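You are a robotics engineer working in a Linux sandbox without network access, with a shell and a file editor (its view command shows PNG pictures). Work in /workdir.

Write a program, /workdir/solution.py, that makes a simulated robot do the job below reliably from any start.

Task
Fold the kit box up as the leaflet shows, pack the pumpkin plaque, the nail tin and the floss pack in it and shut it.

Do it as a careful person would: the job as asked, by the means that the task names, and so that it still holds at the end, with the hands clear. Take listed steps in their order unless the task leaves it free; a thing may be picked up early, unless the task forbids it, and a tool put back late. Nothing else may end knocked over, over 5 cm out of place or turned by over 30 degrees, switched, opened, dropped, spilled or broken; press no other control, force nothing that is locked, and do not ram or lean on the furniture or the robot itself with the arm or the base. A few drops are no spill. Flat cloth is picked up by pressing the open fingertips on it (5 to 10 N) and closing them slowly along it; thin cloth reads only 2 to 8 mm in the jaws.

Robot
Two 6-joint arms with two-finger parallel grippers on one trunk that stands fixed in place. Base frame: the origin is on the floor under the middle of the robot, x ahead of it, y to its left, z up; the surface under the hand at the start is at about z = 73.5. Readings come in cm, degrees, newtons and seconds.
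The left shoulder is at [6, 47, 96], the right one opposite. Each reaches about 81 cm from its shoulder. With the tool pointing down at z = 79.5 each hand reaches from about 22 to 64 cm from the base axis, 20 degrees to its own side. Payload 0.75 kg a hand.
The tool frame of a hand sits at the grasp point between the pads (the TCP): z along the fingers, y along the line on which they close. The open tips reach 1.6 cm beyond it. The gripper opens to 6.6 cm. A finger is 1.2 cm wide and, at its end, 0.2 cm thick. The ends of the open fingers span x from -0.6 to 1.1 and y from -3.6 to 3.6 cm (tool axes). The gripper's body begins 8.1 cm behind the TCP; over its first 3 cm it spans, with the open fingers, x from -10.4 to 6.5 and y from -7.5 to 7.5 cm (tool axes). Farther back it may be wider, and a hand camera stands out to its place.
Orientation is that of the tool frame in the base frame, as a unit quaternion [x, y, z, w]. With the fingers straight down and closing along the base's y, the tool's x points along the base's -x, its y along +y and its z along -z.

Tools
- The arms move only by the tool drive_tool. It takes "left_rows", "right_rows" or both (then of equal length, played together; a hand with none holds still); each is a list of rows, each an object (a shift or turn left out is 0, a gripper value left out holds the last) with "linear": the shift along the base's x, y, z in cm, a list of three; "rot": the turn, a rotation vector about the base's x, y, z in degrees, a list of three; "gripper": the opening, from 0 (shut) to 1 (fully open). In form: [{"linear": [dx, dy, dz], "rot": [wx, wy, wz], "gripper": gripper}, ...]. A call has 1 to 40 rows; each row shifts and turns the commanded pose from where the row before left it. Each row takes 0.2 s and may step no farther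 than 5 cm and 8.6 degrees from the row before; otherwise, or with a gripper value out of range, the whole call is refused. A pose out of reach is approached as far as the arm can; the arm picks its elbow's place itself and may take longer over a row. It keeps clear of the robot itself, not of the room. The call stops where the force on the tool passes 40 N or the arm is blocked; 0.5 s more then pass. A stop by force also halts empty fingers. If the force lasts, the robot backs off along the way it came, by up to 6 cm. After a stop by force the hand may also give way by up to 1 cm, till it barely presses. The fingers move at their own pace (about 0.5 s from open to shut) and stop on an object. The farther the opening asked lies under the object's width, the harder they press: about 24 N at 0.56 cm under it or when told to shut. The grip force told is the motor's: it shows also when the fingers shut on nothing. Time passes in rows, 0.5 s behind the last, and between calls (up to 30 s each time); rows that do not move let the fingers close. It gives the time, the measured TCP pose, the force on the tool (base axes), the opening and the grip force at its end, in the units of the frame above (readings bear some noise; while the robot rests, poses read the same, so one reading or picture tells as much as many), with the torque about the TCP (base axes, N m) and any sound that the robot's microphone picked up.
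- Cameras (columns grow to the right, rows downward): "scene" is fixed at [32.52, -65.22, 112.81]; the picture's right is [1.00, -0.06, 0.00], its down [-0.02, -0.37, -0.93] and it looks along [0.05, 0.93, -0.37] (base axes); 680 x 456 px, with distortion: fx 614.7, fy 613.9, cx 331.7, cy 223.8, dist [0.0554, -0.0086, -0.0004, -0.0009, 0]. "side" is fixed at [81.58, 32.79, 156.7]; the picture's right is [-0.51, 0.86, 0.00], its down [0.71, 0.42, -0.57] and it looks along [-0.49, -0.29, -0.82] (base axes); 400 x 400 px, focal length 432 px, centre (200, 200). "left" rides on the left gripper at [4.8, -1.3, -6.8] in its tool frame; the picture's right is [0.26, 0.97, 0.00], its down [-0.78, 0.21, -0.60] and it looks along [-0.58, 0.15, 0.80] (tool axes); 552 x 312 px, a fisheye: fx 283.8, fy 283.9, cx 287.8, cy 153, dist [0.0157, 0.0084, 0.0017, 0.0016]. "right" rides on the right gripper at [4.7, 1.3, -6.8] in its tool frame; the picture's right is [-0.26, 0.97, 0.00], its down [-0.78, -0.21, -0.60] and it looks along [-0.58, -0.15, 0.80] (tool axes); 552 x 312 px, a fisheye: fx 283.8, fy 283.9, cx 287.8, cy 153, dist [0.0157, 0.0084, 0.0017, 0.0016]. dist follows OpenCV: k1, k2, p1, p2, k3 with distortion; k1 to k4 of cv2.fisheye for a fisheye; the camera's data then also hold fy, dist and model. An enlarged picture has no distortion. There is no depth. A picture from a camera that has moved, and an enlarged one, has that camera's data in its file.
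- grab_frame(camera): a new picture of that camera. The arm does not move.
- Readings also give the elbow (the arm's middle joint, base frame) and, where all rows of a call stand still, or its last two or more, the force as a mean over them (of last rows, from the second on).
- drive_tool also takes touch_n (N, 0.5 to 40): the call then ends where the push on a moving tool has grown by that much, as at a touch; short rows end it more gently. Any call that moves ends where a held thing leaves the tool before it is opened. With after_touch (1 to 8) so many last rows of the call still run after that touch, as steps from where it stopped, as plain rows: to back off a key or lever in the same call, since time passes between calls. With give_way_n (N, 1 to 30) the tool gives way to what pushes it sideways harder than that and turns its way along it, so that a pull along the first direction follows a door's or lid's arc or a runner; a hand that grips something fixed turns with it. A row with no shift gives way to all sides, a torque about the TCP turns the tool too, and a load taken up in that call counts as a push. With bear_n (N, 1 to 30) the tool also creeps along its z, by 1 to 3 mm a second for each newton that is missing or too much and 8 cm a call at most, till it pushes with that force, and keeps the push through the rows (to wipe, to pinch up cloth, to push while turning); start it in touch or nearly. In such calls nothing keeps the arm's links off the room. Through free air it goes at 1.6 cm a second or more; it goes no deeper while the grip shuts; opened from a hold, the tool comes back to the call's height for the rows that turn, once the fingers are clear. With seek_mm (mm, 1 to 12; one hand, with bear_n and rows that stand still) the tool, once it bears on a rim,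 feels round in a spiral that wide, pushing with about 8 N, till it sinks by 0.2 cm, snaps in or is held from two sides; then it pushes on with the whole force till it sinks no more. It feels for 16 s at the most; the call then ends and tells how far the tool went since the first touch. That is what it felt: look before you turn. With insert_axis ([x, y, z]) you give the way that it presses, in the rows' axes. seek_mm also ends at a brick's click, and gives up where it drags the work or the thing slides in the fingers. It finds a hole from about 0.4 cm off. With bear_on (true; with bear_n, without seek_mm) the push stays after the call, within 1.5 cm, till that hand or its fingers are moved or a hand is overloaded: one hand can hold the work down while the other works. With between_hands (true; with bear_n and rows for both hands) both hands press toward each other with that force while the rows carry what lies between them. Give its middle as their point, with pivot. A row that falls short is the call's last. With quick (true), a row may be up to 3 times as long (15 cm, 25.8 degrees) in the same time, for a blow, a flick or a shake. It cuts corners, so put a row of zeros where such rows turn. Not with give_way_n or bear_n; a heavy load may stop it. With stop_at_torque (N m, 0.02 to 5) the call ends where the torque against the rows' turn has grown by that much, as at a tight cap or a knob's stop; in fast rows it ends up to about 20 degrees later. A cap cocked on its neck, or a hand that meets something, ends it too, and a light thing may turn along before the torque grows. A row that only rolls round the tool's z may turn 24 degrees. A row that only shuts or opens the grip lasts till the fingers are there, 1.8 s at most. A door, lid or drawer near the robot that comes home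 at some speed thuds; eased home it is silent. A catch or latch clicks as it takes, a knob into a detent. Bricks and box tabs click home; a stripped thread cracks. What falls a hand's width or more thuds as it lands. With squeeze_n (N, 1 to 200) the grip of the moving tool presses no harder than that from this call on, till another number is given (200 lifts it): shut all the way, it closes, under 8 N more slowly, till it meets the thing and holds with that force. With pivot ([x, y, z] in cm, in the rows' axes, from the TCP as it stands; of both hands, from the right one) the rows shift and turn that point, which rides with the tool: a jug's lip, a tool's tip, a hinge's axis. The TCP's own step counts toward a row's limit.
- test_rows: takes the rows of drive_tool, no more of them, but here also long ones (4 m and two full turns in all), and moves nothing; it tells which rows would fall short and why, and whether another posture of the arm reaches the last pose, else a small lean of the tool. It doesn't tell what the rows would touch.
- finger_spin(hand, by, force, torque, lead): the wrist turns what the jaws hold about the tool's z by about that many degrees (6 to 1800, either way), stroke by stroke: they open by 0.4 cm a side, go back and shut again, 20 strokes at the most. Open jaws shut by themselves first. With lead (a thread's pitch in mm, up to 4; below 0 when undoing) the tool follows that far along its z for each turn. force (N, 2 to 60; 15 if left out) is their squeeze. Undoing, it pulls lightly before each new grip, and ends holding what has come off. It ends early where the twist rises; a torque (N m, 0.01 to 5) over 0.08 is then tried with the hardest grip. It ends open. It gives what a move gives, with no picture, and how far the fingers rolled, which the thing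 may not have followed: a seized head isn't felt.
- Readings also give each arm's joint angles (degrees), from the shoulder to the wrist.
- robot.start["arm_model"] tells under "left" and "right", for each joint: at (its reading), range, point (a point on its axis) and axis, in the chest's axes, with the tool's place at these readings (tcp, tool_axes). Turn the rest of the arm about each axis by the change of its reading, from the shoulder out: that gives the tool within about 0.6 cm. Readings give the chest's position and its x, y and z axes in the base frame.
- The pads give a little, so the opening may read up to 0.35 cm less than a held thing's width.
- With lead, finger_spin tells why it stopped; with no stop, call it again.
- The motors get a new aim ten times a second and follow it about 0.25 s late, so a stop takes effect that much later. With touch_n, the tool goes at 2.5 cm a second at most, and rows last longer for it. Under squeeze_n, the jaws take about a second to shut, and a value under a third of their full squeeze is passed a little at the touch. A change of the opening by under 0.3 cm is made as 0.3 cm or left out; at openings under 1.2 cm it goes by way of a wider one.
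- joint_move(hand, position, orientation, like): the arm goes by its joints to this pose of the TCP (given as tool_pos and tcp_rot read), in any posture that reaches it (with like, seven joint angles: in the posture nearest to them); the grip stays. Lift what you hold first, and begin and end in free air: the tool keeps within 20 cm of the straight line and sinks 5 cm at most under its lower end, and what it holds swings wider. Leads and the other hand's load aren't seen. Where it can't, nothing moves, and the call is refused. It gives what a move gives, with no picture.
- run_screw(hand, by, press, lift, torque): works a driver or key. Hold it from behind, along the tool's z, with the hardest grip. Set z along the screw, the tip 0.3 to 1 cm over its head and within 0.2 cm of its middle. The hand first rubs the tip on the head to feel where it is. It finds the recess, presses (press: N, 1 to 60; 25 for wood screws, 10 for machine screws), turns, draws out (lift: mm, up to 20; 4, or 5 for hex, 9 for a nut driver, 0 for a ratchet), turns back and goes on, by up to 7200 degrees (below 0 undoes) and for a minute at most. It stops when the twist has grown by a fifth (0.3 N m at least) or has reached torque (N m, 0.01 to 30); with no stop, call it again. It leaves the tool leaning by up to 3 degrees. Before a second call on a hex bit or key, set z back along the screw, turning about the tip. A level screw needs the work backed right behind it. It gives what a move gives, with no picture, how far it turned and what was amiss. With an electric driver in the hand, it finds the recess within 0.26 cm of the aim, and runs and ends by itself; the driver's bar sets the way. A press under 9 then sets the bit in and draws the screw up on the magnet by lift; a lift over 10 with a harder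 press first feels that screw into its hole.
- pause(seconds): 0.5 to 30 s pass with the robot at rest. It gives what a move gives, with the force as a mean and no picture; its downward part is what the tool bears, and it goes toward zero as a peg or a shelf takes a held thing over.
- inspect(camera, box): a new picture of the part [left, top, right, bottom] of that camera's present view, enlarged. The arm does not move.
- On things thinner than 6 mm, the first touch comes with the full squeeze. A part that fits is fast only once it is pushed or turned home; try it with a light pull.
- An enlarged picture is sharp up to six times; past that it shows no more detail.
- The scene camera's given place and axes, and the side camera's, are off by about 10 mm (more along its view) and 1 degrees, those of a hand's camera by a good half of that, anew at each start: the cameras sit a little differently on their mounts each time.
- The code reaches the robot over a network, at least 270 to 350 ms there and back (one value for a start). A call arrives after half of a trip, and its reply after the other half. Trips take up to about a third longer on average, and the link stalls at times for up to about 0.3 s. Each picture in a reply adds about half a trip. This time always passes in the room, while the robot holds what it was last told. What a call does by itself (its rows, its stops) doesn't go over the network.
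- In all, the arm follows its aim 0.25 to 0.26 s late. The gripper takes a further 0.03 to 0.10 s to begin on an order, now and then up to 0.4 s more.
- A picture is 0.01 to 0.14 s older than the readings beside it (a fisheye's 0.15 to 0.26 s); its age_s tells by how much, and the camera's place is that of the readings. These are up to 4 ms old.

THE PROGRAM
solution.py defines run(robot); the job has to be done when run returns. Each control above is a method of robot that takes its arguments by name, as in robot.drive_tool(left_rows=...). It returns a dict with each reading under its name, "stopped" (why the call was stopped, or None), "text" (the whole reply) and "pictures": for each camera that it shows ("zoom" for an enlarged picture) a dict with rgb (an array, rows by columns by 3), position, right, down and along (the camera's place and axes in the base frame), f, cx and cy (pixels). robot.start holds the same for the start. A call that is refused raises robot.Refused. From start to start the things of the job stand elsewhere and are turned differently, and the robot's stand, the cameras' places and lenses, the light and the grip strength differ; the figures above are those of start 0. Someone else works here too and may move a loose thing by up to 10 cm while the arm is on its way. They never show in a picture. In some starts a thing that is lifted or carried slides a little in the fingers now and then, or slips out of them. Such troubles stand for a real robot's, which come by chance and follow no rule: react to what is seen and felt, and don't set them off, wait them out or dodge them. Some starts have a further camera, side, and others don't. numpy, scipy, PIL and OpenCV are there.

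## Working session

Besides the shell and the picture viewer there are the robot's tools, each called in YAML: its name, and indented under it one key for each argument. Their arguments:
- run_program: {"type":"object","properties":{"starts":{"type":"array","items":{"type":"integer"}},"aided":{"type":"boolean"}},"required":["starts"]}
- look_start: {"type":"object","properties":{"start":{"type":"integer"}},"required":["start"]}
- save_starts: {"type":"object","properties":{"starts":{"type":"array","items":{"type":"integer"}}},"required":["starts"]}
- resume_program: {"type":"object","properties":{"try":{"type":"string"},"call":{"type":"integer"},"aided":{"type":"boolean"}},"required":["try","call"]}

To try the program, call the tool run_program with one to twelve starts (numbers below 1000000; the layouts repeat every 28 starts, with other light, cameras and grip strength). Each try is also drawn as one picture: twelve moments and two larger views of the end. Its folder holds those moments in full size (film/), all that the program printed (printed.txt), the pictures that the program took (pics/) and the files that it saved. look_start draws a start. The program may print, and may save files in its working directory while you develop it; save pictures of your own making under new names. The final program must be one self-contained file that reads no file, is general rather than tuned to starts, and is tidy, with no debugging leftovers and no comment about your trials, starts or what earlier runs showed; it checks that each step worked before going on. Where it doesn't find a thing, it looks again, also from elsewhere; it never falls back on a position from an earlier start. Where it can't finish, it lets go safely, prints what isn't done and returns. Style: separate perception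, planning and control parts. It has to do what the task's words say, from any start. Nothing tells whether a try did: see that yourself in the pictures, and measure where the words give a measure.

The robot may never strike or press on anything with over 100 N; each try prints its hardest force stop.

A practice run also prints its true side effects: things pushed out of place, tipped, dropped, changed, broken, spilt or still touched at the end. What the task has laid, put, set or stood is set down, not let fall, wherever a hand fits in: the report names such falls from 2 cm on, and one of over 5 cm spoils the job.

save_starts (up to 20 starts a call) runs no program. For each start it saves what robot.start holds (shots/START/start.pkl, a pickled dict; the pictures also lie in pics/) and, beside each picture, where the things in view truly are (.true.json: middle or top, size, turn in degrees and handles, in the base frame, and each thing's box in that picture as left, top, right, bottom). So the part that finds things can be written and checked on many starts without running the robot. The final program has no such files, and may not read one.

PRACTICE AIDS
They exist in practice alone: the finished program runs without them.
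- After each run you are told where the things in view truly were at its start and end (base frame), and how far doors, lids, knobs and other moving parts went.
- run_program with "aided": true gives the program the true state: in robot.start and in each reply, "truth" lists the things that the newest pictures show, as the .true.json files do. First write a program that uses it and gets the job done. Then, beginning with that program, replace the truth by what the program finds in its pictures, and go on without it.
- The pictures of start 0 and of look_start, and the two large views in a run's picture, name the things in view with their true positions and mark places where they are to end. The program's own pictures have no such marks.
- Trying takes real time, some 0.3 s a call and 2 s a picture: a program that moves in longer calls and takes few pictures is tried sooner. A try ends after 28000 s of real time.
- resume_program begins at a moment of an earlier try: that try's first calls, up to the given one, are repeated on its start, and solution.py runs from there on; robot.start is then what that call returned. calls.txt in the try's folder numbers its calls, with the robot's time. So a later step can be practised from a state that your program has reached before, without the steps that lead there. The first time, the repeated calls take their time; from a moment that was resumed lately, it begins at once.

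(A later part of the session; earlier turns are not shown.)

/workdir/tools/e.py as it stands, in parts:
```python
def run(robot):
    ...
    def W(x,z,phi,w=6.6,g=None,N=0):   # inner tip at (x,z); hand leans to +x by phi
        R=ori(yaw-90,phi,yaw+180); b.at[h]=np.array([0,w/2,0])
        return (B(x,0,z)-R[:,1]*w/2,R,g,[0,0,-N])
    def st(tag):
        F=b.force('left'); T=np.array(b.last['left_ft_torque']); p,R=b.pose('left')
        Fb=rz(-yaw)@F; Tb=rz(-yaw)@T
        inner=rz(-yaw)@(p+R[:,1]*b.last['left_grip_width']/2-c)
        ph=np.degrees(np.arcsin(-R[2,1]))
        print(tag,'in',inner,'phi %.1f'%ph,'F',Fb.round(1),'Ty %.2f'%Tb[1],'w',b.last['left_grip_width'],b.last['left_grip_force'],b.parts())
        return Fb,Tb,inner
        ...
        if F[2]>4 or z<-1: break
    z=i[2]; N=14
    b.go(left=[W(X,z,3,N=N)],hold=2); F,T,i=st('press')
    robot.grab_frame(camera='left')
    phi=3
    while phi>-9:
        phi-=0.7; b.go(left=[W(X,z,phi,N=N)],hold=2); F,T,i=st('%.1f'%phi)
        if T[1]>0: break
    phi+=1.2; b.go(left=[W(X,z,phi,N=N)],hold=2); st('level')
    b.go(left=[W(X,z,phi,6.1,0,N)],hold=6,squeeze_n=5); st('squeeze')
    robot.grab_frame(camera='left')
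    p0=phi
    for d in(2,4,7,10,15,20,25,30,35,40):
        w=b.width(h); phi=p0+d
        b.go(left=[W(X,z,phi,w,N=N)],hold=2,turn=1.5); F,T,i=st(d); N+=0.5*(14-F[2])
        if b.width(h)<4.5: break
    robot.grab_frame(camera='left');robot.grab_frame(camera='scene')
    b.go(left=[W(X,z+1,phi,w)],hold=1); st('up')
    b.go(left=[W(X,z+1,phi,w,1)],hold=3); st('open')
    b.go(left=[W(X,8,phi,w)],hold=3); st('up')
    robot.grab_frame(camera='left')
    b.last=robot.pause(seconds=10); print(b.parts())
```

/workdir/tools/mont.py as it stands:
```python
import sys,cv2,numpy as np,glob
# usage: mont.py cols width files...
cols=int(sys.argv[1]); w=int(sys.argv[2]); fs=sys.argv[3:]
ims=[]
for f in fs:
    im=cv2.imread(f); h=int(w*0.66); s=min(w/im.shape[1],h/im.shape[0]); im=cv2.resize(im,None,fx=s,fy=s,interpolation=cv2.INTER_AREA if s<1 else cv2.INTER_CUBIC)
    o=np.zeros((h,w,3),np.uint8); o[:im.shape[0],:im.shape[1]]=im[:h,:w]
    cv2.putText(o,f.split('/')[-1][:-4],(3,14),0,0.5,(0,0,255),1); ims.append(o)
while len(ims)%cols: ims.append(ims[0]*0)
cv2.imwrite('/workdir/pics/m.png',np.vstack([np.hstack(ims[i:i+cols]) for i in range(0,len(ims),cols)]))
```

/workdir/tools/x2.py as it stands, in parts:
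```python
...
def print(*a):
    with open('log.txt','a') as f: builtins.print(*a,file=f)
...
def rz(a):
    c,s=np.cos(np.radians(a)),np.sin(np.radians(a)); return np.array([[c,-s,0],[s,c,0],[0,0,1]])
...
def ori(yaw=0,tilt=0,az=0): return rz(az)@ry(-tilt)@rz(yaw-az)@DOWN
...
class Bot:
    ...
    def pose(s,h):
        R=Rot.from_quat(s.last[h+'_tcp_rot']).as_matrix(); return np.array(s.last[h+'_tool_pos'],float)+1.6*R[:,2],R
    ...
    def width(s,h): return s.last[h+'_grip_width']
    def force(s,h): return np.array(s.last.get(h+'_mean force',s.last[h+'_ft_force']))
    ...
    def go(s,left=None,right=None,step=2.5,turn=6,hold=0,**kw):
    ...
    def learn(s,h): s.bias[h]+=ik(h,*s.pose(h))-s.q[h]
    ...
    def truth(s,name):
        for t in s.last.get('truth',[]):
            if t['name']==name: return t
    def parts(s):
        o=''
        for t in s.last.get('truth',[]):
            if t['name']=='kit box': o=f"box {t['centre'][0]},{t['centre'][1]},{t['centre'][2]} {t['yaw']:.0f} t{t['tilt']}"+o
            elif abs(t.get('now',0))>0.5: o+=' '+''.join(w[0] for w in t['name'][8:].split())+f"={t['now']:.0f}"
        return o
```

```bash
cd /workdir && cat runs/017_start0/log.txt; python tools/mont.py 2 552 $(ls runs/017_start0/pics/0[0-9][1-9]_left.png runs/017_start0/pics/0[1-9]0_left.png 2>/dev/null | sort | head -4)
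```

```text
above in [-6.84  0.02  1.55] phi 2.8 F [ 0.8 -0.5  1. ] Ty 0.07 w 6.59 0.0 box 43.6,11.3,73.6 -8 t0
z 0.75 in [-6.95 -0.02  0.8 ] phi 3.1 F [ 0.5 -0.7  1.3] Ty 0.05 w 6.59 0.2 box 43.6,11.3,73.6 -8 t0
z 0.60 in [-6.96 -0.    0.61] phi 3.1 F [ 0.6 -0.6  1.2] Ty 0.05 w 6.59 0.0 box 43.6,11.3,73.6 -8 t0
z 0.45 in [-6.98  0.    0.44] phi 3.1 F [ 0.6 -0.3  1.8] Ty 0.05 w 6.59 0.0 box 43.6,11.3,73.6 -8 t0
z 0.30 in [-6.99  0.03  0.28] phi 3.2 F [ 0.5 -0.1  2.6] Ty 0.03 w 6.59 0.0 box 43.6,11.3,73.6 -8 t0
z 0.15 in [-6.97  0.01  0.28] phi 3.1 F [-0.7  0.6  4.2] Ty -0.02 w 6.57 0.0 box 43.7,11.3,73.6 -8 t0
press in [-6.95  0.02  0.27] phi 3.1 F [ 3.4 -3.  15.9] Ty -0.49 w 6.59 0.1 box 43.7,11.3,73.6 -8 t0
2.3 in [-6.96  0.03  0.27] phi 2.4 F [ 5.1 -4.3  7.3] Ty -0.21 w 6.59 0.0 box 43.7,11.3,73.6 -8 t0
1.6 in [-6.98  0.07  0.25] phi 1.7 F [ 4.8 -4.2  7.1] Ty -0.19 w 6.59 0.1 box 43.6,11.3,73.6 -8 t0
0.9 in [-6.98  0.09  0.26] phi 1.3 F [ 4.4 -3.8  7.8] Ty -0.22 w 6.59 0.0 box 43.6,11.3,73.6 -8 t0
0.2 in [-6.98  0.1   0.24] phi 0.6 F [ 4.5 -3.6  7.2] Ty -0.18 w 6.59 0.0 box 43.6,11.3,73.6 -8 t0
-0.5 in [-6.97  0.13  0.23] phi -0.2 F [ 4.2 -3.6  7.4] Ty -0.23 w 6.59 0.2 box 43.6,11.3,73.6 -8 t0
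-1.2 in [-6.99  0.17  0.24] phi -0.8 F [ 4.  -3.2  8.4] Ty 0.23 w 6.57 0.1 box 43.6,11.3,73.7 -8 t0
level in [-7.    0.15  0.23] phi 0.1 F [-2.4  2.6 16.8] Ty -0.69 w 6.59 0.0 box 43.6,11.3,73.6 -8 t0
squeeze in [-7.03  0.13  0.24] phi 0.3 F [-1.3  1.6 18.3] Ty -0.51 w 6.01 5.9 box 43.6,11.3,73.6 -8 t0
2 in [-7.35  0.08  0.27] phi 1.9 F [ 1.1 -0.2 15.7] Ty -0.39 w 4.39 2.0 box 43.3,11.4,73.6 -8 t0
up in [-8.85 -0.09  1.58] phi 2.0 F [ 1.6 -2.  -1.5] Ty 0.04 w 1.57 0.1 box 42.5,11.6,73.7 -9 t0
open in [-6.36 -0.19  1.6 ] phi 1.8 F [ 3.2 -2.7 -1.6] Ty 0.06 w 6.55 0.1 box 42.5,11.6,73.7 -9 t0
up in [-6.7   0.07  7.97] phi 2.4 F [-0.7  0.1 -2.4] Ty -0.04 w 6.55 0.2 box 42.5,11.6,73.7 -9 t0
box 42.5,11.6,73.7 -9 t0
```

View /workdir/pics/m.png

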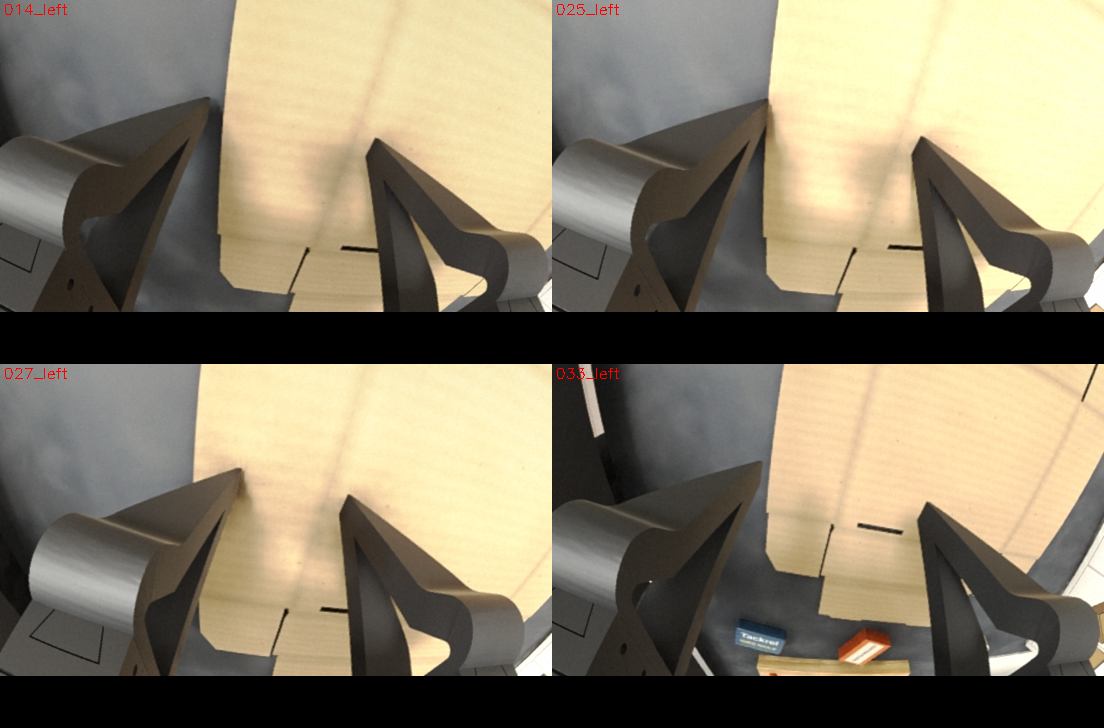

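```bash
cd /workdir && python - <<'EOF'
s=open('tools/e.py').read()
s=s.replace("N=14","N=22").replace("(14-F[2])","(22-F[2])").replace("squeeze_n=5","squeeze_n=11").replace("phi+=1.2;","phi+=0.8;").replace("for d in(2,4,7,","for d in(1,2,3,4,7,")
open('tools/e.py','w').write(s)
EOF
cat tools/x2.py tools/e.py > solution.py
```

```text
(no output)
```

run_program:
  starts: [0]
  aided: true

```text
start 0: the program ran to its end; ended at 62 s after 35 calls; force stops 0; side effects: none; picture: runs/018_start0/film.png
truly, at the start (base frame, cm): kit box middle [43.6, 11.3, 73.6], turned -8.0 degrees; pumpkin plaque middle [51.8, -13.0, 74.3], turned 15.0 degrees; kit box inside top [43.7, 11.5, 73.8], turned -8.0 degrees; nail tin middle [25.9, -10.8, 74.3], turned -17.0 degrees; floss pack middle [38.0, -11.8, 74.3], turned -117.0 degrees; string pin middle [38.8, -18.6, 75.9], turned -90.0 degrees; string pin middle [34.8, -18.6, 75.9], turned -90.0 degrees; string pin middle [42.8, -18.6, 75.9], turned -90.0 degrees; string pin middle [38.8, -23.4, 75.9], turned -90.0 degrees; string pin middle [30.8, -18.6, 75.9], turned -90.0 degrees; string pin middle [34.8, -23.4, 75.9], turned -90.0 degrees; string pin middle [42.8, -23.4, 75.9], turned -90.0 degrees; string pin middle [30.8, -23.4, 75.9], turned -90.0 degrees; string pin middle [26.8, -18.6, 75.9], turned -90.0 degrees; pin holder middle [34.8, -21.0, 74.5], turned -90.0 degrees; string pin middle [26.8, -23.4, 75.9], turned -90.0 degrees
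truly, at the end (base frame, cm): kit box middle [41.5, 11.9, 73.7], turned -9.0 degrees; pumpkin plaque middle [51.8, -13.0, 74.3], turned 15.0 degrees; kit box inside top [41.6, 12.1, 73.8], turned -9.0 degrees; nail tin middle [25.9, -10.8, 74.3], turned -17.0 degrees; floss pack middle [38.0, -11.8, 74.3], turned -117.0 degrees; kit box left side middle [31.4, 13.6, 73.7], turned to 0.0 degrees (shut 90.0, open 0.0); kit box left front ear middle [29.7, 3.5, 73.7], turned to 0.0 degrees (shut 90.0, open 0.0); kit box left back ear middle [33.1, 23.7, 73.7], turned to 0.0 degrees (shut 90.0, open 0.0); kit box front wall middle [39.8, 1.7, 73.7], turned to 0.0 degrees (shut 90.0, open 0.0); kit box back wall middle [43.2, 22.1, 73.7], turned to -0.0 degrees (shut 90.0, open 0.0); kit box wall top middle [39.4, -1.2, 73.7], turned to 0.0 degrees (shut 90.0, open 0.0); kit box inner wall middle [38.9, -4.1, 73.7], turned to 0.0 degrees (shut 90.0, open 0.0); kit box right side middle [51.7, 10.2, 73.7], turned to 0.0 degrees (shut 90.0, open 0.0); kit box right front ear middle [50.0, 0.1, 73.7], turned to 0.0 degrees (shut 90.0, open 0.0); kit box right back ear middle [53.4, 20.3, 73.7], turned to 0.0 degrees (shut 90.0, open 0.0); kit box left lid wing middle [35.8, 33.6, 73.7], turned to 0.0 degrees (shut 90.0, open 0.0)
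truly, parts that move: kit box left side turns from 90 (shut) to 0 (open) degrees: -0 at the start, -0 to 10.9 on the way, 0 at the end; kit box left front ear turns from 90 (shut) to 0 (open) degrees: -0 at the start, -0 to -0 on the way, 0 at the end; kit box left back ear turns from 90 (shut) to 0 (open) degrees: 0 at the start, 0 to 0 on the way, 0 at the end; kit box front wall turns from 90 (shut) to 0 (open) degrees: -0 at the start, -0 to -0 on the way, 0 at the end; kit box back wall turns from 90 (shut) to 0 (open) degrees: -0 at the start, -0 to -0 on the way, -0 at the end; kit box wall top turns from 90 (shut) to 0 (open) degrees: -0 at the start, -0 to -0 on the way, 0 at the end; kit box inner wall turns from 90 (shut) to 0 (open) degrees: -0 at the start, -0 to -0 on the way, 0 at the end; kit box right side turns from 90 (shut) to 0 (open) degrees: -0 at the start, -0 to -0 on the way, 0 at the end
```

```bash
cd /workdir && tail -n +7 $(ls -d runs/* | tail -1)/log.txt
```

```text
press in [-6.99  0.2   0.25] phi 3.1 F [ 1.5 -0.8 25.5] Ty -0.92 w 6.59 0.0 box 43.7,11.2,73.6 -8 t0
2.3 in [-7.02  0.21  0.26] phi 2.5 F [ 3.8 -3.1 14.2] Ty -0.44 w 6.59 0.0 box 43.7,11.2,73.6 -8 t0
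1.6 in [-7.    0.23  0.24] phi 1.9 F [ 4.5 -3.5 13.6] Ty -0.42 w 6.59 0.1 box 43.7,11.2,73.6 -8 t0
0.9 in [-7.    0.24  0.24] phi 1.3 F [ 3.4 -2.3 14. ] Ty -0.45 w 6.59 0.1 box 43.7,11.2,73.6 -8 t0
0.2 in [-7.01  0.26  0.23] phi 0.4 F [ 3.5 -2.5 13.8] Ty -0.42 w 6.59 0.0 box 43.7,11.2,73.6 -8 t0
-0.5 in [-7.01  0.28  0.22] phi -0.1 F [ 3.2 -2.5 14.1] Ty -0.42 w 6.59 0.1 box 43.7,11.2,73.6 -8 t0
-1.2 in [-7.02  0.3   0.21] phi -0.7 F [ 3.6 -2.6 14.2] Ty -0.44 w 6.59 0.0 box 43.7,11.2,73.6 -8 t0
-1.9 in [-7.09  0.34  0.21] phi -0.9 F [ 4.6 -3.4 15.2] Ty 0.55 w 6.53 0.0 box 43.7,11.2,73.7 -8 t0
level in [-7.08  0.34  0.19] phi -0.7 F [-3.1  3.2 24.2] Ty -0.81 w 6.53 0.0 box 43.7,11.2,73.6 -8 t0
squeeze in [-7.12  0.33  0.23] phi -0.8 F [-2.6  3.6 23.9] Ty -0.81 w 5.86 8.6 box 43.6,11.2,73.6 -8 t0
1 in [-7.1   0.29  0.24] phi 0.3 F [-4.   4.3 25. ] Ty -0.83 w 5.86 9.0 box 43.6,11.2,73.6 -8 t0 ls=1
2 in [-7.11  0.25  0.24] phi 1.3 F [-4.3  4.5 24.3] Ty -0.80 w 5.84 11.3 box 43.6,11.2,73.6 -8 t0 ls=2
3 in [-7.14  0.21  0.26] phi 2.2 F [-5.8  5.1 24.8] Ty -0.82 w 5.84 11.7 box 43.6,11.2,73.6 -8 t0 ls=4
4 in [-7.14  0.18  0.28] phi 3.3 F [-4.4  4.  22.6] Ty -0.77 w 5.82 11.2 box 43.6,11.2,73.6 -8 t0 ls=5
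7 in [-7.17  0.08  0.3 ] phi 6.0 F [-4.8  4.3 22.7] Ty -0.78 w 5.8 11.2 box 43.6,11.2,73.6 -8 t0 ls=8
10 in [-7.18  0.01  0.35] phi 9.0 F [-3.6  3.2 21.5] Ty -0.76 w 5.78 10.5 box 43.6,11.2,73.6 -8 t0 ls=11
15 in [-7.72  0.05  0.47] phi 13.5 F [ 2.6 -1.8 16.7] Ty -0.36 w 3.42 0.1 box 43.1,11.4,73.6 -8 t0
up in [-9.56 -0.01  2.04] phi 13.8 F [ 1.2 -1.  -2.1] Ty -0.08 w 0.0 19.1 box 41.5,11.9,73.7 -9 t0
open in [-6.42  0.05  1.25] phi 13.9 F [-0.2  0.1 -2. ] Ty -0.10 w 6.59 0.0 box 41.5,11.9,73.7 -9 t0
up in [-6.51  0.03  7.88] phi 14.3 F [ 0.   0.  -2.2] Ty -0.07 w 6.59 0.0 box 41.5,11.9,73.7 -9 t0
box 41.5,11.9,73.7 -9 t0
```

```bash
cd /workdir && python - <<'EOF'
s=open('tools/e.py').read()
a=s.index("    for d in(1,2,3,4"); e=s.index("    robot.grab_frame(camera='left');robot.grab_frame(camera='scene')")
s=s[:a]+"""    w=b.width(h); phi=p0+33
    b.go(left=[W(X,z,p0+d,w,N=N) for d in(2,5,9,13,18,23,28,33)],turn=6); F,T,i=st(33)
"""+s[e:]
s=s.replace("""    b.go(left=[W(X,z+1,phi,w)],hold=1); st('up')
    b.go(left=[W(X,z+1,phi,w,1)],hold=3); st('open')
""","""    b.go(left=[W(X,z,phi,6.6,1,8)],hold=1); st('open')
    b.go(left=[W(X,z,3,6.6,1,8)],hold=1); st('back')
    phi=3; w=6.6
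""")
open('tools/e.py','w').write(s)
EOF
cat tools/x2.py tools/e.py > solution.py
```

```text
(no output)
```

run_program:
  starts: [0]
  aided: true

```text
start 0: the program ran to its end; ended at 53 s after 29 calls; force stops 0; side effects: none; picture: runs/019_start0/film.png
truly, at the start (base frame, cm): kit box middle [43.6, 11.3, 73.6], turned -8.0 degrees; pumpkin plaque middle [51.8, -13.0, 74.3], turned 15.0 degrees; kit box inside top [43.7, 11.5, 73.8], turned -8.0 degrees; nail tin middle [25.9, -10.8, 74.3], turned -17.0 degrees; floss pack middle [38.0, -11.8, 74.3], turned -117.0 degrees; string pin middle [38.8, -18.6, 75.9], turned -90.0 degrees; string pin middle [34.8, -18.6, 75.9], turned -90.0 degrees; string pin middle [42.8, -18.6, 75.9], turned -90.0 degrees; string pin middle [38.8, -23.4, 75.9], turned -90.0 degrees; string pin middle [30.8, -18.6, 75.9], turned -90.0 degrees; string pin middle [34.8, -23.4, 75.9], turned -90.0 degrees; string pin middle [42.8, -23.4, 75.9], turned -90.0 degrees; string pin middle [30.8, -23.4, 75.9], turned -90.0 degrees; string pin middle [26.8, -18.6, 75.9], turned -90.0 degrees; pin holder middle [34.8, -21.0, 74.5], turned -90.0 degrees; string pin middle [26.8, -23.4, 75.9], turned -90.0 degrees
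truly, at the end (base frame, cm): kit box middle [43.6, 11.5, 73.7], turned -8.0 degrees; pumpkin plaque middle [51.8, -13.0, 74.3], turned 15.0 degrees; kit box inside top [43.6, 11.6, 73.8], turned -8.0 degrees; nail tin middle [25.9, -10.8, 74.3], turned -17.0 degrees; floss pack middle [38.0, -11.8, 74.3], turned -117.0 degrees; kit box left side middle [33.3, 12.8, 73.7], turned to 0.1 degrees (shut 90.0, open 0.0); kit box left front ear middle [32.0, 2.7, 73.7], turned to 0.1 degrees (shut 90.0, open 0.0); kit box left back ear middle [34.7, 23.0, 73.7], turned to 0.1 degrees (shut 90.0, open 0.0); kit box front wall middle [42.2, 1.2, 73.7], turned to 0.0 degrees (shut 90.0, open 0.0); kit box back wall middle [44.9, 21.7, 73.7], turned to 0.0 degrees (shut 90.0, open 0.0); kit box wall top middle [41.8, -1.7, 73.7], turned to -0.0 degrees (shut 90.0, open 0.0); kit box inner wall middle [41.4, -4.7, 73.7], turned to -0.0 degrees (shut 90.0, open 0.0); kit box right side middle [53.8, 10.1, 73.7], turned to 0.0 degrees (shut 90.0, open 0.0); kit box left lid wing middle [37.1, 32.9, 73.7], turned to 0.0 degrees (shut 90.0, open 0.0); kit box right front ear middle [52.4, -0.1, 73.7], turned to 0.0 degrees (shut 90.0, open 0.0); kit box lid middle [46.2, 31.4, 73.7], turned to -0.0 degrees (shut 90.0, open 0.0)
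truly, parts that move: kit box left side turns from 90 (shut) to 0 (open) degrees: -0 at the start, -0 to 0.5 on the way, 0.1 at the end; kit box left front ear turns from 90 (shut) to 0 (open) degrees: -0 at the start, -0 to 0.1 on the way, 0.1 at the end; kit box left back ear turns from 90 (shut) to 0 (open) degrees: 0 at the start, 0 to 0.1 on the way, 0.1 at the end; kit box front wall turns from 90 (shut) to 0 (open) degrees: -0 at the start, -0 to -0 on the way, 0 at the end; kit box back wall turns from 90 (shut) to 0 (open) degrees: -0 at the start, -0 to -0 on the way, 0 at the end; kit box wall top turns from 90 (shut) to 0 (open) degrees: -0 at the start, -0 to -0 on the way, -0 at the end; kit box inner wall turns from 90 (shut) to 0 (open) degrees: -0 at the start, -0 to -0 on the way, -0 at the end; kit box right side turns from 90 (shut) to 0 (open) degrees: -0 at the start, -0 to -0 on the way, 0 at the end
```

```bash
cd /workdir && tail -n +14 $(ls -d runs/* | tail -1)/log.txt
```

```text
-1.2 in [-7.05  0.23  0.21] phi -0.8 F [ 5.4 -4.4 13.3] Ty 0.15 w 6.53 0.0 box 43.6,11.4,73.6 -8 t0
level in [-7.05  0.22  0.2 ] phi -0.4 F [-1.6  2.3 22.5] Ty -0.85 w 6.59 0.0 box 43.6,11.4,73.6 -8 t0
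squeeze in [-7.11  0.19  0.23] phi 0.2 F [-2.4  2.2 23.1] Ty -0.81 w 5.98 9.7 box 43.5,11.4,73.6 -8 t0
33 in [-8.08  0.06  0.72] phi 31.7 F [ 2.7 -1.7 17.1] Ty -0.31 w 2.62 0.0 box 42.7,12.0,73.6 -8 t0
open in [-7.36 -0.27  0.72] phi 33.0 F [-0.6 -0.5 10.3] Ty -0.06 w 6.36 0.0 box 43.3,11.6,73.6 -8 t0
back in [-7.15  0.22  0.3 ] phi 3.9 F [ 0.2 -0.8  6.9] Ty -0.17 w 6.51 0.0 box 43.6,11.5,73.6 -8 t0
up in [-6.97  0.06  7.93] phi 3.2 F [-0.  -0.  -2.1] Ty -0.05 w 6.57 0.0 box 43.6,11.5,73.7 -8 t0
box 43.6,11.5,73.7 -8 t0
```

```bash
cd /workdir && sed -i "s/={t\['now'\]:.0f}/={t['now']:.1f}/" tools/x2.py && python - <<'EOF'
s=open('tools/e.py').read()
a=s.index("    w=b.width(h); phi=p0+33"); e=s.index("    robot.grab_frame(camera='left');robot.grab_frame(camera='scene')")
s=s[:a]+"""    for d in range(2,42,2):
        w=b.width(h); phi=p0+d
        b.go(left=[W(X,z,phi,w,N=N)],turn=1); F,T,i=st(d); N+=0.5*(28-F[2])
        if b.width(h)<5.2: break
        if d in(10,20): robot.grab_frame(camera='left')
"""+s[e:]
s=s.replace("N=22","N=26").replace("squeeze_n=11","squeeze_n=18").replace("phi+=0.8;","phi+=0.5;")
s=s.replace("b.at[h]=np.array([0,w/2,0])","b.at[h]=np.array([0,w/2+.7,0])").replace("-R[:,1]*w/2,R,g","-R[:,1]*(w/2+.7),R,g").replace("['left_grip_width']/2-c","['left_grip_width']/2+R[:,1]*.7-c").replace("X=-6.9","X=-6.25")
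open('tools/e.py','w').write(s)
EOF
cat tools/x2.py tools/e.py > solution.py
```

```text
(no output)
```

run_program:
  starts: [0]
  aided: true

```text
start 0: the program ran to its end; ended at 64 s after 38 calls; force stops 0; side effects: none; picture: runs/020_start0/film.png
truly, at the start (base frame, cm): kit box middle [43.6, 11.3, 73.6], turned -8.0 degrees; pumpkin plaque middle [51.8, -13.0, 74.3], turned 15.0 degrees; kit box inside top [43.7, 11.5, 73.8], turned -8.0 degrees; nail tin middle [25.9, -10.8, 74.3], turned -17.0 degrees; floss pack middle [38.0, -11.8, 74.3], turned -117.0 degrees; string pin middle [38.8, -18.6, 75.9], turned -90.0 degrees; string pin middle [34.8, -18.6, 75.9], turned -90.0 degrees; string pin middle [42.8, -18.6, 75.9], turned -90.0 degrees; string pin middle [38.8, -23.4, 75.9], turned -90.0 degrees; string pin middle [30.8, -18.6, 75.9], turned -90.0 degrees; string pin middle [34.8, -23.4, 75.9], turned -90.0 degrees; string pin middle [42.8, -23.4, 75.9], turned -90.0 degrees; string pin middle [30.8, -23.4, 75.9], turned -90.0 degrees; string pin middle [26.8, -18.6, 75.9], turned -90.0 degrees; pin holder middle [34.8, -21.0, 74.5], turned -90.0 degrees; string pin middle [26.8, -23.4, 75.9], turned -90.0 degrees
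truly, at the end (base frame, cm): kit box middle [43.6, 11.3, 73.7], turned -8.0 degrees; pumpkin plaque middle [51.8, -13.0, 74.3], turned 15.0 degrees; kit box inside top [43.6, 11.4, 73.8], turned -8.0 degrees; nail tin middle [25.9, -10.8, 74.3], turned -17.0 degrees; floss pack middle [38.0, -11.8, 74.3], turned -117.0 degrees; kit box left side middle [33.4, 12.7, 73.8], turned to 4.0 degrees (shut 90.0, open 0.0); kit box left front ear middle [32.0, 2.6, 73.8], turned to 0.0 degrees (shut 90.0, open 0.0); kit box left back ear middle [34.9, 22.9, 73.8], turned to 0.0 degrees (shut 90.0, open 0.0); kit box front wall middle [42.2, 1.0, 73.7], turned to 0.0 degrees (shut 90.0, open 0.0); kit box back wall middle [45.1, 21.5, 73.7], turned to -0.0 degrees (shut 90.0, open 0.0); kit box wall top middle [41.7, -1.9, 73.7], turned to -0.0 degrees (shut 90.0, open 0.0); kit box inner wall middle [41.3, -4.8, 73.7], turned to -0.0 degrees (shut 90.0, open 0.0); kit box right side middle [53.8, 9.8, 73.7], turned to 0.0 degrees (shut 90.0, open 0.0); kit box left lid wing middle [37.3, 32.8, 73.7], turned to 0.0 degrees (shut 90.0, open 0.0); kit box right front ear middle [52.4, -0.3, 73.7], turned to 0.0 degrees (shut 90.0, open 0.0); kit box lid middle [46.4, 31.2, 73.6], turned to 0.0 degrees (shut 90.0, open 0.0)
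truly, parts that move: kit box left side turns from 90 (shut) to 0 (open) degrees: -0 at the start, -0 to 19.6 on the way, 4 at the end; kit box left front ear turns from 90 (shut) to 0 (open) degrees: -0 at the start, -0 to -0 on the way, 0 at the end; kit box left back ear turns from 90 (shut) to 0 (open) degrees: 0 at the start, 0 to 0 on the way, 0 at the end; kit box front wall turns from 90 (shut) to 0 (open) degrees: -0 at the start, -0 to 0.1 on the way, 0 at the end; kit box back wall turns from 90 (shut) to 0 (open) degrees: -0 at the start, -0 to -0 on the way, -0 at the end; kit box wall top turns from 90 (shut) to 0 (open) degrees: -0 at the start, -0 to -0 on the way, -0 at the end; kit box inner wall turns from 90 (shut) to 0 (open) degrees: -0 at the start, -0 to -0 on the way, -0 at the end; kit box right side turns from 90 (shut) to 0 (open) degrees: -0 at the start, -0 to -0 on the way, 0 at the end
```

```bash
cd /workdir && tail -n +12 $(ls -d runs/* | tail -1)/log.txt
```

```text
-0.5 in [-6.3   0.17  0.22] phi -0.2 F [ 4.7 -4.1 16.4] Ty -0.52 w 6.59 0.0 box 43.6,11.3,73.6 -8 t0
-1.2 in [-6.32  0.21  0.24] phi -0.8 F [ 5.8 -4.  19. ] Ty 0.22 w 6.57 0.1 box 43.6,11.3,73.6 -8 t0
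level in [-6.32  0.21  0.23] phi -0.7 F [-1.5  1.  25.3] Ty -0.94 w 6.59 0.0 box 43.6,11.3,73.6 -8 t0
squeeze in [-6.44  0.21  0.21] phi -0.6 F [-2.1  2.8 26.4] Ty -0.84 w 5.94 16.3 box 43.5,11.3,73.6 -8 t0
2 in [-6.45  0.16  0.23] phi 1.1 F [-2.7  2.6 27.3] Ty -0.93 w 5.94 15.6 box 43.5,11.3,73.6 -8 t0 ls=2.4
4 in [-6.43  0.11  0.25] phi 3.0 F [-2.   1.5 26.1] Ty -0.93 w 5.92 16.1 box 43.5,11.3,73.6 -8 t0 ls=4.6
6 in [-6.45  0.03  0.22] phi 5.1 F [-2.6  3.1 27.5] Ty -0.94 w 5.92 16.1 box 43.5,11.3,73.6 -8 t0 ls=6.9
8 in [-6.49 -0.04  0.24] phi 7.0 F [-3.5  1.4 28.4] Ty -1.01 w 5.9 15.5 box 43.5,11.3,73.6 -8 t0 ls=9.2
10 in [-6.49 -0.07  0.24] phi 8.9 F [-2.8 -0.6 26.7] Ty -1.01 w 5.88 15.2 box 43.5,11.3,73.6 -8 t0 ls=11.2
12 in [-6.48 -0.14  0.24] phi 10.8 F [-2.6  2.3 28.2] Ty -1.04 w 5.88 15.1 box 43.5,11.3,73.6 -8 t0 ls=13.3
14 in [-6.5  -0.19  0.23] phi 12.9 F [-1.2  0.  26.6] Ty -1.03 w 5.86 14.6 box 43.5,11.3,73.6 -8 t0 ls=15.5
16 in [-6.5  -0.22  0.24] phi 14.8 F [-1.8  0.6 27.4] Ty -1.00 w 5.84 14.1 box 43.5,11.3,73.6 -8 t0 ls=17.6
18 in [-6.51 -0.24  0.25] phi 16.6 F [-3.7  0.9 27.9] Ty -1.03 w 5.84 13.8 box 43.5,11.3,73.6 -8 t0 ls=19.6
20 in [-8.02  0.2   0.33] phi 18.9 F [ 4.5 -3.  19.2] Ty -0.24 w 1.66 0.0 box 42.3,12.0,73.6 -9 t0 ls=4.0
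open in [-6.81 -0.24  0.26] phi 19.4 F [-0.  -1.3  7.6] Ty -0.11 w 6.47 0.0 box 43.4,11.3,73.6 -8 t0 ls=4.0
back in [-6.54  0.14  0.24] phi 3.2 F [0.3 0.2 4.8] Ty -0.10 w 6.53 0.1 box 43.6,11.3,73.6 -8 t0 ls=4.0
up in [-6.33 -0.16  8.1 ] phi 3.0 F [ 0.8 -0.6 -1.7] Ty 0.07 w 6.57 0.0 box 43.6,11.3,73.7 -8 t0 ls=4.0
box 43.6,11.3,73.7 -8 t0 ls=4.0
```

```bash
cd /workdir
cat > tools/e.py <<'EOF'
def run(robot):
    b=Bot(robot); h='left'
    t=b.truth('kit box'); yaw=t['yaw']; c=np.r_[t['centre'][:2],73.5]; O=0.7
    B=lambda x,y,z:c+rz(yaw)@np.array([x,y,z])
    def W(x,z,phi,w=6.6,g=None,N=0):   # inner tip at (x,z); hand leans to +x by phi
        R=ori(yaw-90,phi,yaw+180); b.at[h]=np.array([0,w/2+O,0])
        return (B(x,0,z)-R@b.at[h],R,g,[0,0,-N])
    def st(tag):
        F=b.force('left'); T=np.array(b.last['left_ft_torque']); p,R=b.pose('left')
        Fb=rz(-yaw)@F; Tb=rz(-yaw)@T
        inner=rz(-yaw)@(p+R[:,1]*(b.last['left_grip_width']/2+O)-c)
        ph=np.degrees(np.arcsin(-R[2,1]))
        print(tag,'in',inner,'phi %.1f'%ph,'F',Fb.round(1),'Ty %.2f'%Tb[1],'w',b.last['left_grip_width'],b.last['left_grip_force'],b.parts())
        return Fb,Tb,inner
    X=-6.2
    b.go(left=[W(X,12,3,g=1)],right=[([35,-30,100],ori())])
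    b.go(left=[W(X,1.5,3)],hold=2); b.learn('left')
    z=0.24; N=26
    b.go(left=[W(X,z,2),W(X,z,2,N=N)],hold=2); F,T,i=st('press')
    phi=1
    while phi>-9:
        phi-=0.7; b.go(left=[W(X,z,phi,N=N)],hold=2); F,T,i=st('%.1f'%phi)
        if T[1]>0: break
    p0=phi+0.5
    for top in(6,10,14,22,34,46):
        b.go(left=[W(X,z,p0,N=N)],hold=1)
        b.go(left=[W(X,z,p0,6.1,0,N)],hold=5,squeeze_n=18); st('squeeze'); w=b.width(h)
        b.go(left=[W(X,z,p0+top,w,None,N)],turn=2); st(top)
        b.go(left=[W(X,z,p0+top,6.6,1,12)],hold=2); st('open')
        b.go(left=[W(X,z,p0+top/2,6.6,1,12)],hold=0); st('half')
        b.go(left=[W(X,z,p0+1,6.6,1,12)],hold=1); st('back')
    robot.grab_frame(camera='left')
    # pinch and fold over
    b.go(left=[W(-7.2,1.0,-5,6.6),W(-7.2,1.0,-35,6.6)],hold=1); st('lean')
    b.go(left=[W(-7.65+0.15,1.2,-35,0.3,0)],hold=5,squeeze_n=200,step=0.5); st('pinched')
    robot.grab_frame(camera='scene')
    for ang in(70,90,110,130):
        def P(a,w=0.3,g=None):
            r=1.2; d=np.array([-np.cos(np.radians(a)),np.sin(np.radians(a))]); n=np.array([d[1],-d[0]])
            q=np.array([-7.65,0.15])+d*r+n*w/2
            return W(q[0]+O*0,q[1],a-90,w,g,0)
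        b.go(left=[P(ang)],hold=1,turn=3); st('fold %d'%ang)
        b.go(left=[P(ang,5,0.75)],hold=3,step=1); st('open')
        robot.grab_frame(camera='left')
        b.go(left=[P(ang-8,0.3,0)],hold=4,step=1); st('shut')
    b.go(left=[P(ang,5,0.75)],hold=3,step=1); st('open')
    b.last=robot.pause(seconds=20); print(b.parts())
EOF
cat tools/x2.py tools/e.py > solution.py
```

```text
(no output)
```

run_program:
  starts: [0]
  aided: true

```text
start 0: the program ran to its end; ended at 138 s after 66 calls; force stops 2, the hardest at 49 N; side effects: kit left side is still touched; picture: runs/021_start0/film.png
truly, at the start (base frame, cm): kit box middle [43.6, 11.3, 73.6], turned -8.0 degrees; pumpkin plaque middle [51.8, -13.0, 74.3], turned 15.0 degrees; kit box inside top [43.7, 11.5, 73.8], turned -8.0 degrees; nail tin middle [25.9, -10.8, 74.3], turned -17.0 degrees; floss pack middle [38.0, -11.8, 74.3], turned -117.0 degrees; string pin middle [38.8, -18.6, 75.9], turned -90.0 degrees; string pin middle [34.8, -18.6, 75.9], turned -90.0 degrees; string pin middle [42.8, -18.6, 75.9], turned -90.0 degrees; string pin middle [38.8, -23.4, 75.9], turned -90.0 degrees; string pin middle [30.8, -18.6, 75.9], turned -90.0 degrees; string pin middle [34.8, -23.4, 75.9], turned -90.0 degrees; string pin middle [42.8, -23.4, 75.9], turned -90.0 degrees; string pin middle [30.8, -23.4, 75.9], turned -90.0 degrees; string pin middle [26.8, -18.6, 75.9], turned -90.0 degrees; pin holder middle [34.8, -21.0, 74.5], turned -90.0 degrees; string pin middle [26.8, -23.4, 75.9], turned -90.0 degrees
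truly, at the end (base frame, cm): kit box middle [53.8, 10.1, 73.7], turned -1.0 degrees; pumpkin plaque middle [51.8, -13.0, 74.3], turned 15.0 degrees; kit box inside top [53.8, 10.2, 73.8], turned -1.0 degrees; nail tin middle [25.9, -10.8, 74.3], turned -17.0 degrees; floss pack middle [38.0, -11.8, 74.3], turned -117.0 degrees; kit box left side middle [43.6, 10.3, 74.3], turned to 14.1 degrees (shut 90.0, open 0.0); kit box left back ear middle [43.8, 20.5, 74.3], turned to 0.0 degrees (shut 90.0, open 0.0); kit box left front ear middle [43.4, 0.0, 74.3], turned to -0.0 degrees (shut 90.0, open 0.0); kit box back wall middle [54.0, 20.4, 73.7], turned to -0.0 degrees (shut 90.0, open 0.0); kit box front wall middle [53.6, -0.3, 73.7], turned to 0.0 degrees (shut 90.0, open 0.0); kit box left lid wing middle [45.0, 30.7, 73.7], turned to 0.3 degrees (shut 90.0, open 0.0); kit box wall top middle [53.5, -3.3, 73.7], turned to 0.0 degrees (shut 90.0, open 0.0); kit box inner wall middle [53.5, -6.2, 73.7], turned to 0.0 degrees (shut 90.0, open 0.0); kit box lid middle [54.2, 30.2, 73.7], turned to -0.0 degrees (shut 90.0, open 0.0); string pin middle [34.8, -23.4, 75.9], turned -90.0 degrees; string pin middle [30.8, -23.4, 75.9], turned -90.0 degrees
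truly, parts that move: kit box left side turns from 90 (shut) to 0 (open) degrees: -0 at the start, -0 to 62.2 on the way, 14.1 at the end; kit box left front ear turns from 90 (shut) to 0 (open) degrees: -0 at the start, -0 to -0 on the way, -0 at the end; kit box left back ear turns from 90 (shut) to 0 (open) degrees: 0 at the start, 0 to 0 on the way, 0 at the end; kit box front wall turns from 90 (shut) to 0 (open) degrees: -0 at the start, -0 to 0.1 on the way, 0 at the end; kit box back wall turns from 90 (shut) to 0 (open) degrees: -0 at the start, -0 to -0 on the way, -0 at the end; kit box wall top turns from 90 (shut) to 0 (open) degrees: -0 at the start, -0 to -0 on the way, 0 at the end; kit box inner wall turns from 90 (shut) to 0 (open) degrees: -0 at the start, -0 to -0 on the way, 0 at the end; kit box right side turns from 90 (shut) to 0 (open) degrees: -0 at the start, -0 to 0.1 on the way, 0 at the end
```

```bash
cd /workdir && tail -n +4 $(ls -d runs/* | tail -1)/log.txt
```

```text
-1.1 in [-6.28  0.31  0.25] phi -0.9 F [ 6.  -4.2 18.2] Ty 0.55 w 6.51 0.1 box 43.6,11.3,73.6 -8 t0
squeeze in [-6.42  0.33  0.22] phi -0.5 F [-2.5  3.3 29. ] Ty -0.94 w 6.01 16.2 box 43.5,11.4,73.6 -8 t0
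6 in [-6.44  0.13  0.23] phi 5.5 F [-2.9  2.9 26.1] Ty -0.92 w 5.96 15.6 box 43.5,11.4,73.6 -8 t0 ls=7.1
open in [-6.49  0.14  0.23] phi 5.5 F [ 1.3 -1.3  9. ] Ty -0.18 w 6.55 0.1 box 43.5,11.4,73.6 -8 t0
half in [-6.44  0.23  0.22] phi 2.7 F [ 1.  -0.2  9.4] Ty -0.22 w 6.55 0.0 box 43.5,11.4,73.6 -8 t0
back in [-6.45  0.27  0.23] phi 0.8 F [ 0.9 -0.6  6.9] Ty -0.13 w 6.57 0.0 box 43.5,11.4,73.6 -8 t0
squeeze in [-6.49  0.33  0.22] phi -0.4 F [-2.4  2.4 28.6] Ty -0.75 w 5.98 16.5 box 43.4,11.4,73.6 -8 t0 ls=0.7
10 in [-6.51  0.01  0.23] phi 9.2 F [-3.2  1.9 26.3] Ty -1.00 w 5.94 15.0 box 43.4,11.4,73.6 -8 t0 ls=11.7
open in [-6.53  0.    0.24] phi 9.6 F [ 0.5 -1.8  9.8] Ty -0.23 w 6.53 0.1 box 43.4,11.4,73.6 -8 t0
half in [-6.52  0.14  0.24] phi 4.9 F [ 0.7 -1.5  9.1] Ty -0.25 w 6.53 0.0 box 43.4,11.4,73.6 -8 t0
back in [-6.53  0.28  0.22] phi 0.9 F [-0.1 -0.8 10.2] Ty -0.25 w 6.53 0.1 box 43.4,11.4,73.6 -8 t0
STOP stopped in row 2 (left hand): the force on the tool passed its limit at 46 N (the readings
squeeze in [-6.81  0.25  0.28] phi -0.5 F [-0.4  0.8  2.3] Ty -0.08 w 5.5 1.9 box 43.6,11.3,73.6 -8 t0
14 in [-6.64 -0.14  0.23] phi 13.7 F [-5.4  3.2 23. ] Ty -0.64 w 5.78 0.0 box 43.7,11.3,73.6 -8 t0
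open in [-6.52 -0.17  0.25] phi 13.6 F [ 0.6 -1.9  3.3] Ty -0.02 w 6.51 0.0 box 43.8,11.2,73.6 -8 t0
half in [-6.44  0.03  0.24] phi 6.8 F [-0.  -1.9  4.5] Ty -0.07 w 6.51 0.0 box 43.9,11.2,73.7 -8 t0
back in [-6.39  0.22  0.23] phi 0.7 F [ 1.1 -2.3  2.9] Ty -0.04 w 6.55 0.1 box 43.9,11.2,73.6 -8 t0
squeeze in [-6.56  0.27  0.21] phi -0.3 F [-2.2  1.7 21.8] Ty -0.56 w 5.63 15.9 box 43.7,11.3,73.6 -8 t0 ls=0.7
22 in [-7.07 -0.25  0.3 ] phi 21.9 F [-6.2  2.8 23.7] Ty -0.52 w 5.08 16.0 box 43.7,11.3,73.6 -8 t0 ls=22.6
open in [-6.54 -0.36  0.31] phi 21.4 F [ 0.9 -2.1  4.8] Ty -0.04 w 6.51 0.0 box 44.2,11.1,73.6 -7 t0 ls=5.1
half in [-6.37 -0.04  0.25] phi 10.7 F [ 1.6 -2.4  2.2] Ty -0.06 w 6.53 0.1 box 44.4,11.2,73.6 -7 t0 ls=5.1
back in [-6.31  0.25  0.22] phi 0.7 F [ 1.7 -2.2  3. ] Ty -0.07 w 6.55 0.1 box 44.4,11.2,73.6 -7 t0 ls=5.1
squeeze in [-6.61  0.34  0.22] phi -0.6 F [ 0.2  0.4 20.3] Ty -0.43 w 5.14 16.2 box 44.1,11.2,73.7 -8 t0 ls=5.0
34 in [-6.6  -0.4   0.32] phi 33.1 F [-8.4  5.1 25.3] Ty -0.55 w 5.06 14.4 box 44.1,11.2,73.6 -8 t0 ls=39.1
open in [-6.31 -0.47  0.34] phi 33.0 F [ 2.2 -3.1  5. ] Ty -0.05 w 6.47 0.1 box 44.4,11.2,73.6 -7 t0 ls=14.4
half in [-6.23 -0.13  0.27] phi 16.5 F [ 2.4 -3.3  2.4] Ty -0.03 w 6.53 0.1 box 44.5,11.2,73.6 -7 t0 ls=14.4
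back in [-6.2   0.35  0.23] phi 0.4 F [ 3.3 -1.4  2.6] Ty -0.05 w 6.57 0.1 box 44.5,11.2,73.6 -7 t0 ls=14.4
squeeze in [-6.56  0.4   0.24] phi -0.6 F [ 0.5  1.2 21. ] Ty -0.70 w 4.98 16.9 box 44.1,11.3,73.7 -7 t0 ls=14.7
46 in [-6.54 -0.11  0.43] phi 45.1 F [-11.8   7.8  27.9] Ty -0.18 w 4.66 15.3 box 44.1,11.3,73.6 -7 t0 ls=62.2
open in [-6.03 -0.29  0.37] phi 44.6 F [ 3.6 -2.5  6.1] Ty 0.03 w 6.45 0.0 box 44.6,11.1,73.6 -7 t0 ls=28.2
half in [-6.06 -0.1   0.3 ] phi 22.3 F [ 3.3 -2.9  3.7] Ty -0.03 w 6.53 0.0 box 44.6,11.1,73.6 -7 t0 ls=28.2
back in [-5.96  0.34  0.25] phi 0.6 F [ 3.7 -2.5  2.2] Ty -0.04 w 6.59 0.4 box 44.6,11.1,73.6 -7 t0 ls=28.2
STOP stopped in row 7 (left hand): the force on the tool passed its limit at 49 N (the readings
lean in [-6.78 -0.2   2.73] phi -22.2 F [-2.2 -0.2  4.3] Ty 0.26 w 6.57 0.1 box 44.4,11.1,73.7 -7 t0 ls=28.2
pinched in [-6.96 -0.64  2.44] phi -35.9 F [-3.9  0.9 11. ] Ty -0.30 w 0.55 24.0 box 46.2,9.5,73.6 -9 t0 ls=34.9
fold 70 in [-6.81 -0.93  3.15] phi -22.2 F [ 1.2 -0.9  4.8] Ty -0.47 w 0.44 24.1 box 45.8,9.7,73.6 -9 t0 ls=51.8
open in [-4.84 -0.87  3.92] phi -21.9 F [ 0.4 -0.2  1.1] Ty -0.04 w 5.0 0.1 box 46.3,9.7,73.6 -9 t0 ls=28.6
shut in [-7.87 -0.22  1.68] phi -28.5 F [ 0.4 -0.5  1.4] Ty -0.03 w 0.0 18.1 box 47.9,10.3,73.7 -5 t0 ls=27.6
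fold 90 in [-7.52 -0.52  1.87] phi -0.6 F [-3.2  2.4  1.7] Ty -0.09 w 0.0 18.3 box 48.1,10.4,73.7 -5 t0 ls=27.0
open in [-4.92 -0.33  1.86] phi -0.4 F [-2.7  1.8  0.7] Ty -0.04 w 4.94 0.0 box 50.9,10.6,73.7 -1 t0 ls=27.1
shut in [-7.38 -0.27  1.83] phi -8.4 F [ 3.1 -2.7 -2. ] Ty 0.08 w 0.0 18.4 box 50.9,10.6,73.7 -1 t0 ls=27.1
fold 110 in [-6.84 -0.38  1.91] phi 19.2 F [-2.1  2.1  1.3] Ty -0.05 w 0.0 18.8 box 50.9,10.6,73.7 -1 t0 ls=27.1
open in [-4.57 -0.44  1.12] phi 19.4 F [-3.5  2.2  1.2] Ty -0.03 w 4.91 0.1 box 52.2,10.3,73.7 -1 t0 ls=23.2
shut in [-6.95 -0.36  1.86] phi 11.4 F [ 4.1 -3.  -1.6] Ty 0.13 w 0.0 14.5 box 52.2,10.3,73.7 -1 t0 ls=23.2
fold 130 in [-6.39 -0.39  1.71] phi 38.9 F [-5.1  3.2  1.5] Ty -0.11 w 0.0 15.0 box 52.2,10.3,73.7 -1 t0 ls=23.2
open in [-4.48 -0.46  0.23] phi 39.0 F [-1.2 -0.   1.8] Ty 0.05 w 4.89 0.1 box 53.7,10.1,73.7 -1 t0 ls=12.4
shut in [-6.53 -0.34  1.56] phi 31.4 F [ 5.4 -3.6 -2.1] Ty 0.11 w 0.0 17.1 box 53.7,10.1,73.7 -1 t0 ls=21.2
open in [-4.67 -0.62  0.25] phi 39.1 F [-6.8  3.3  2.4] Ty -0.15 w 4.91 0.0 box 53.8,10.1,73.7 -1 t0 ls=14.1
box 53.8,10.1,73.7 -1 t0 ls=14.1
```

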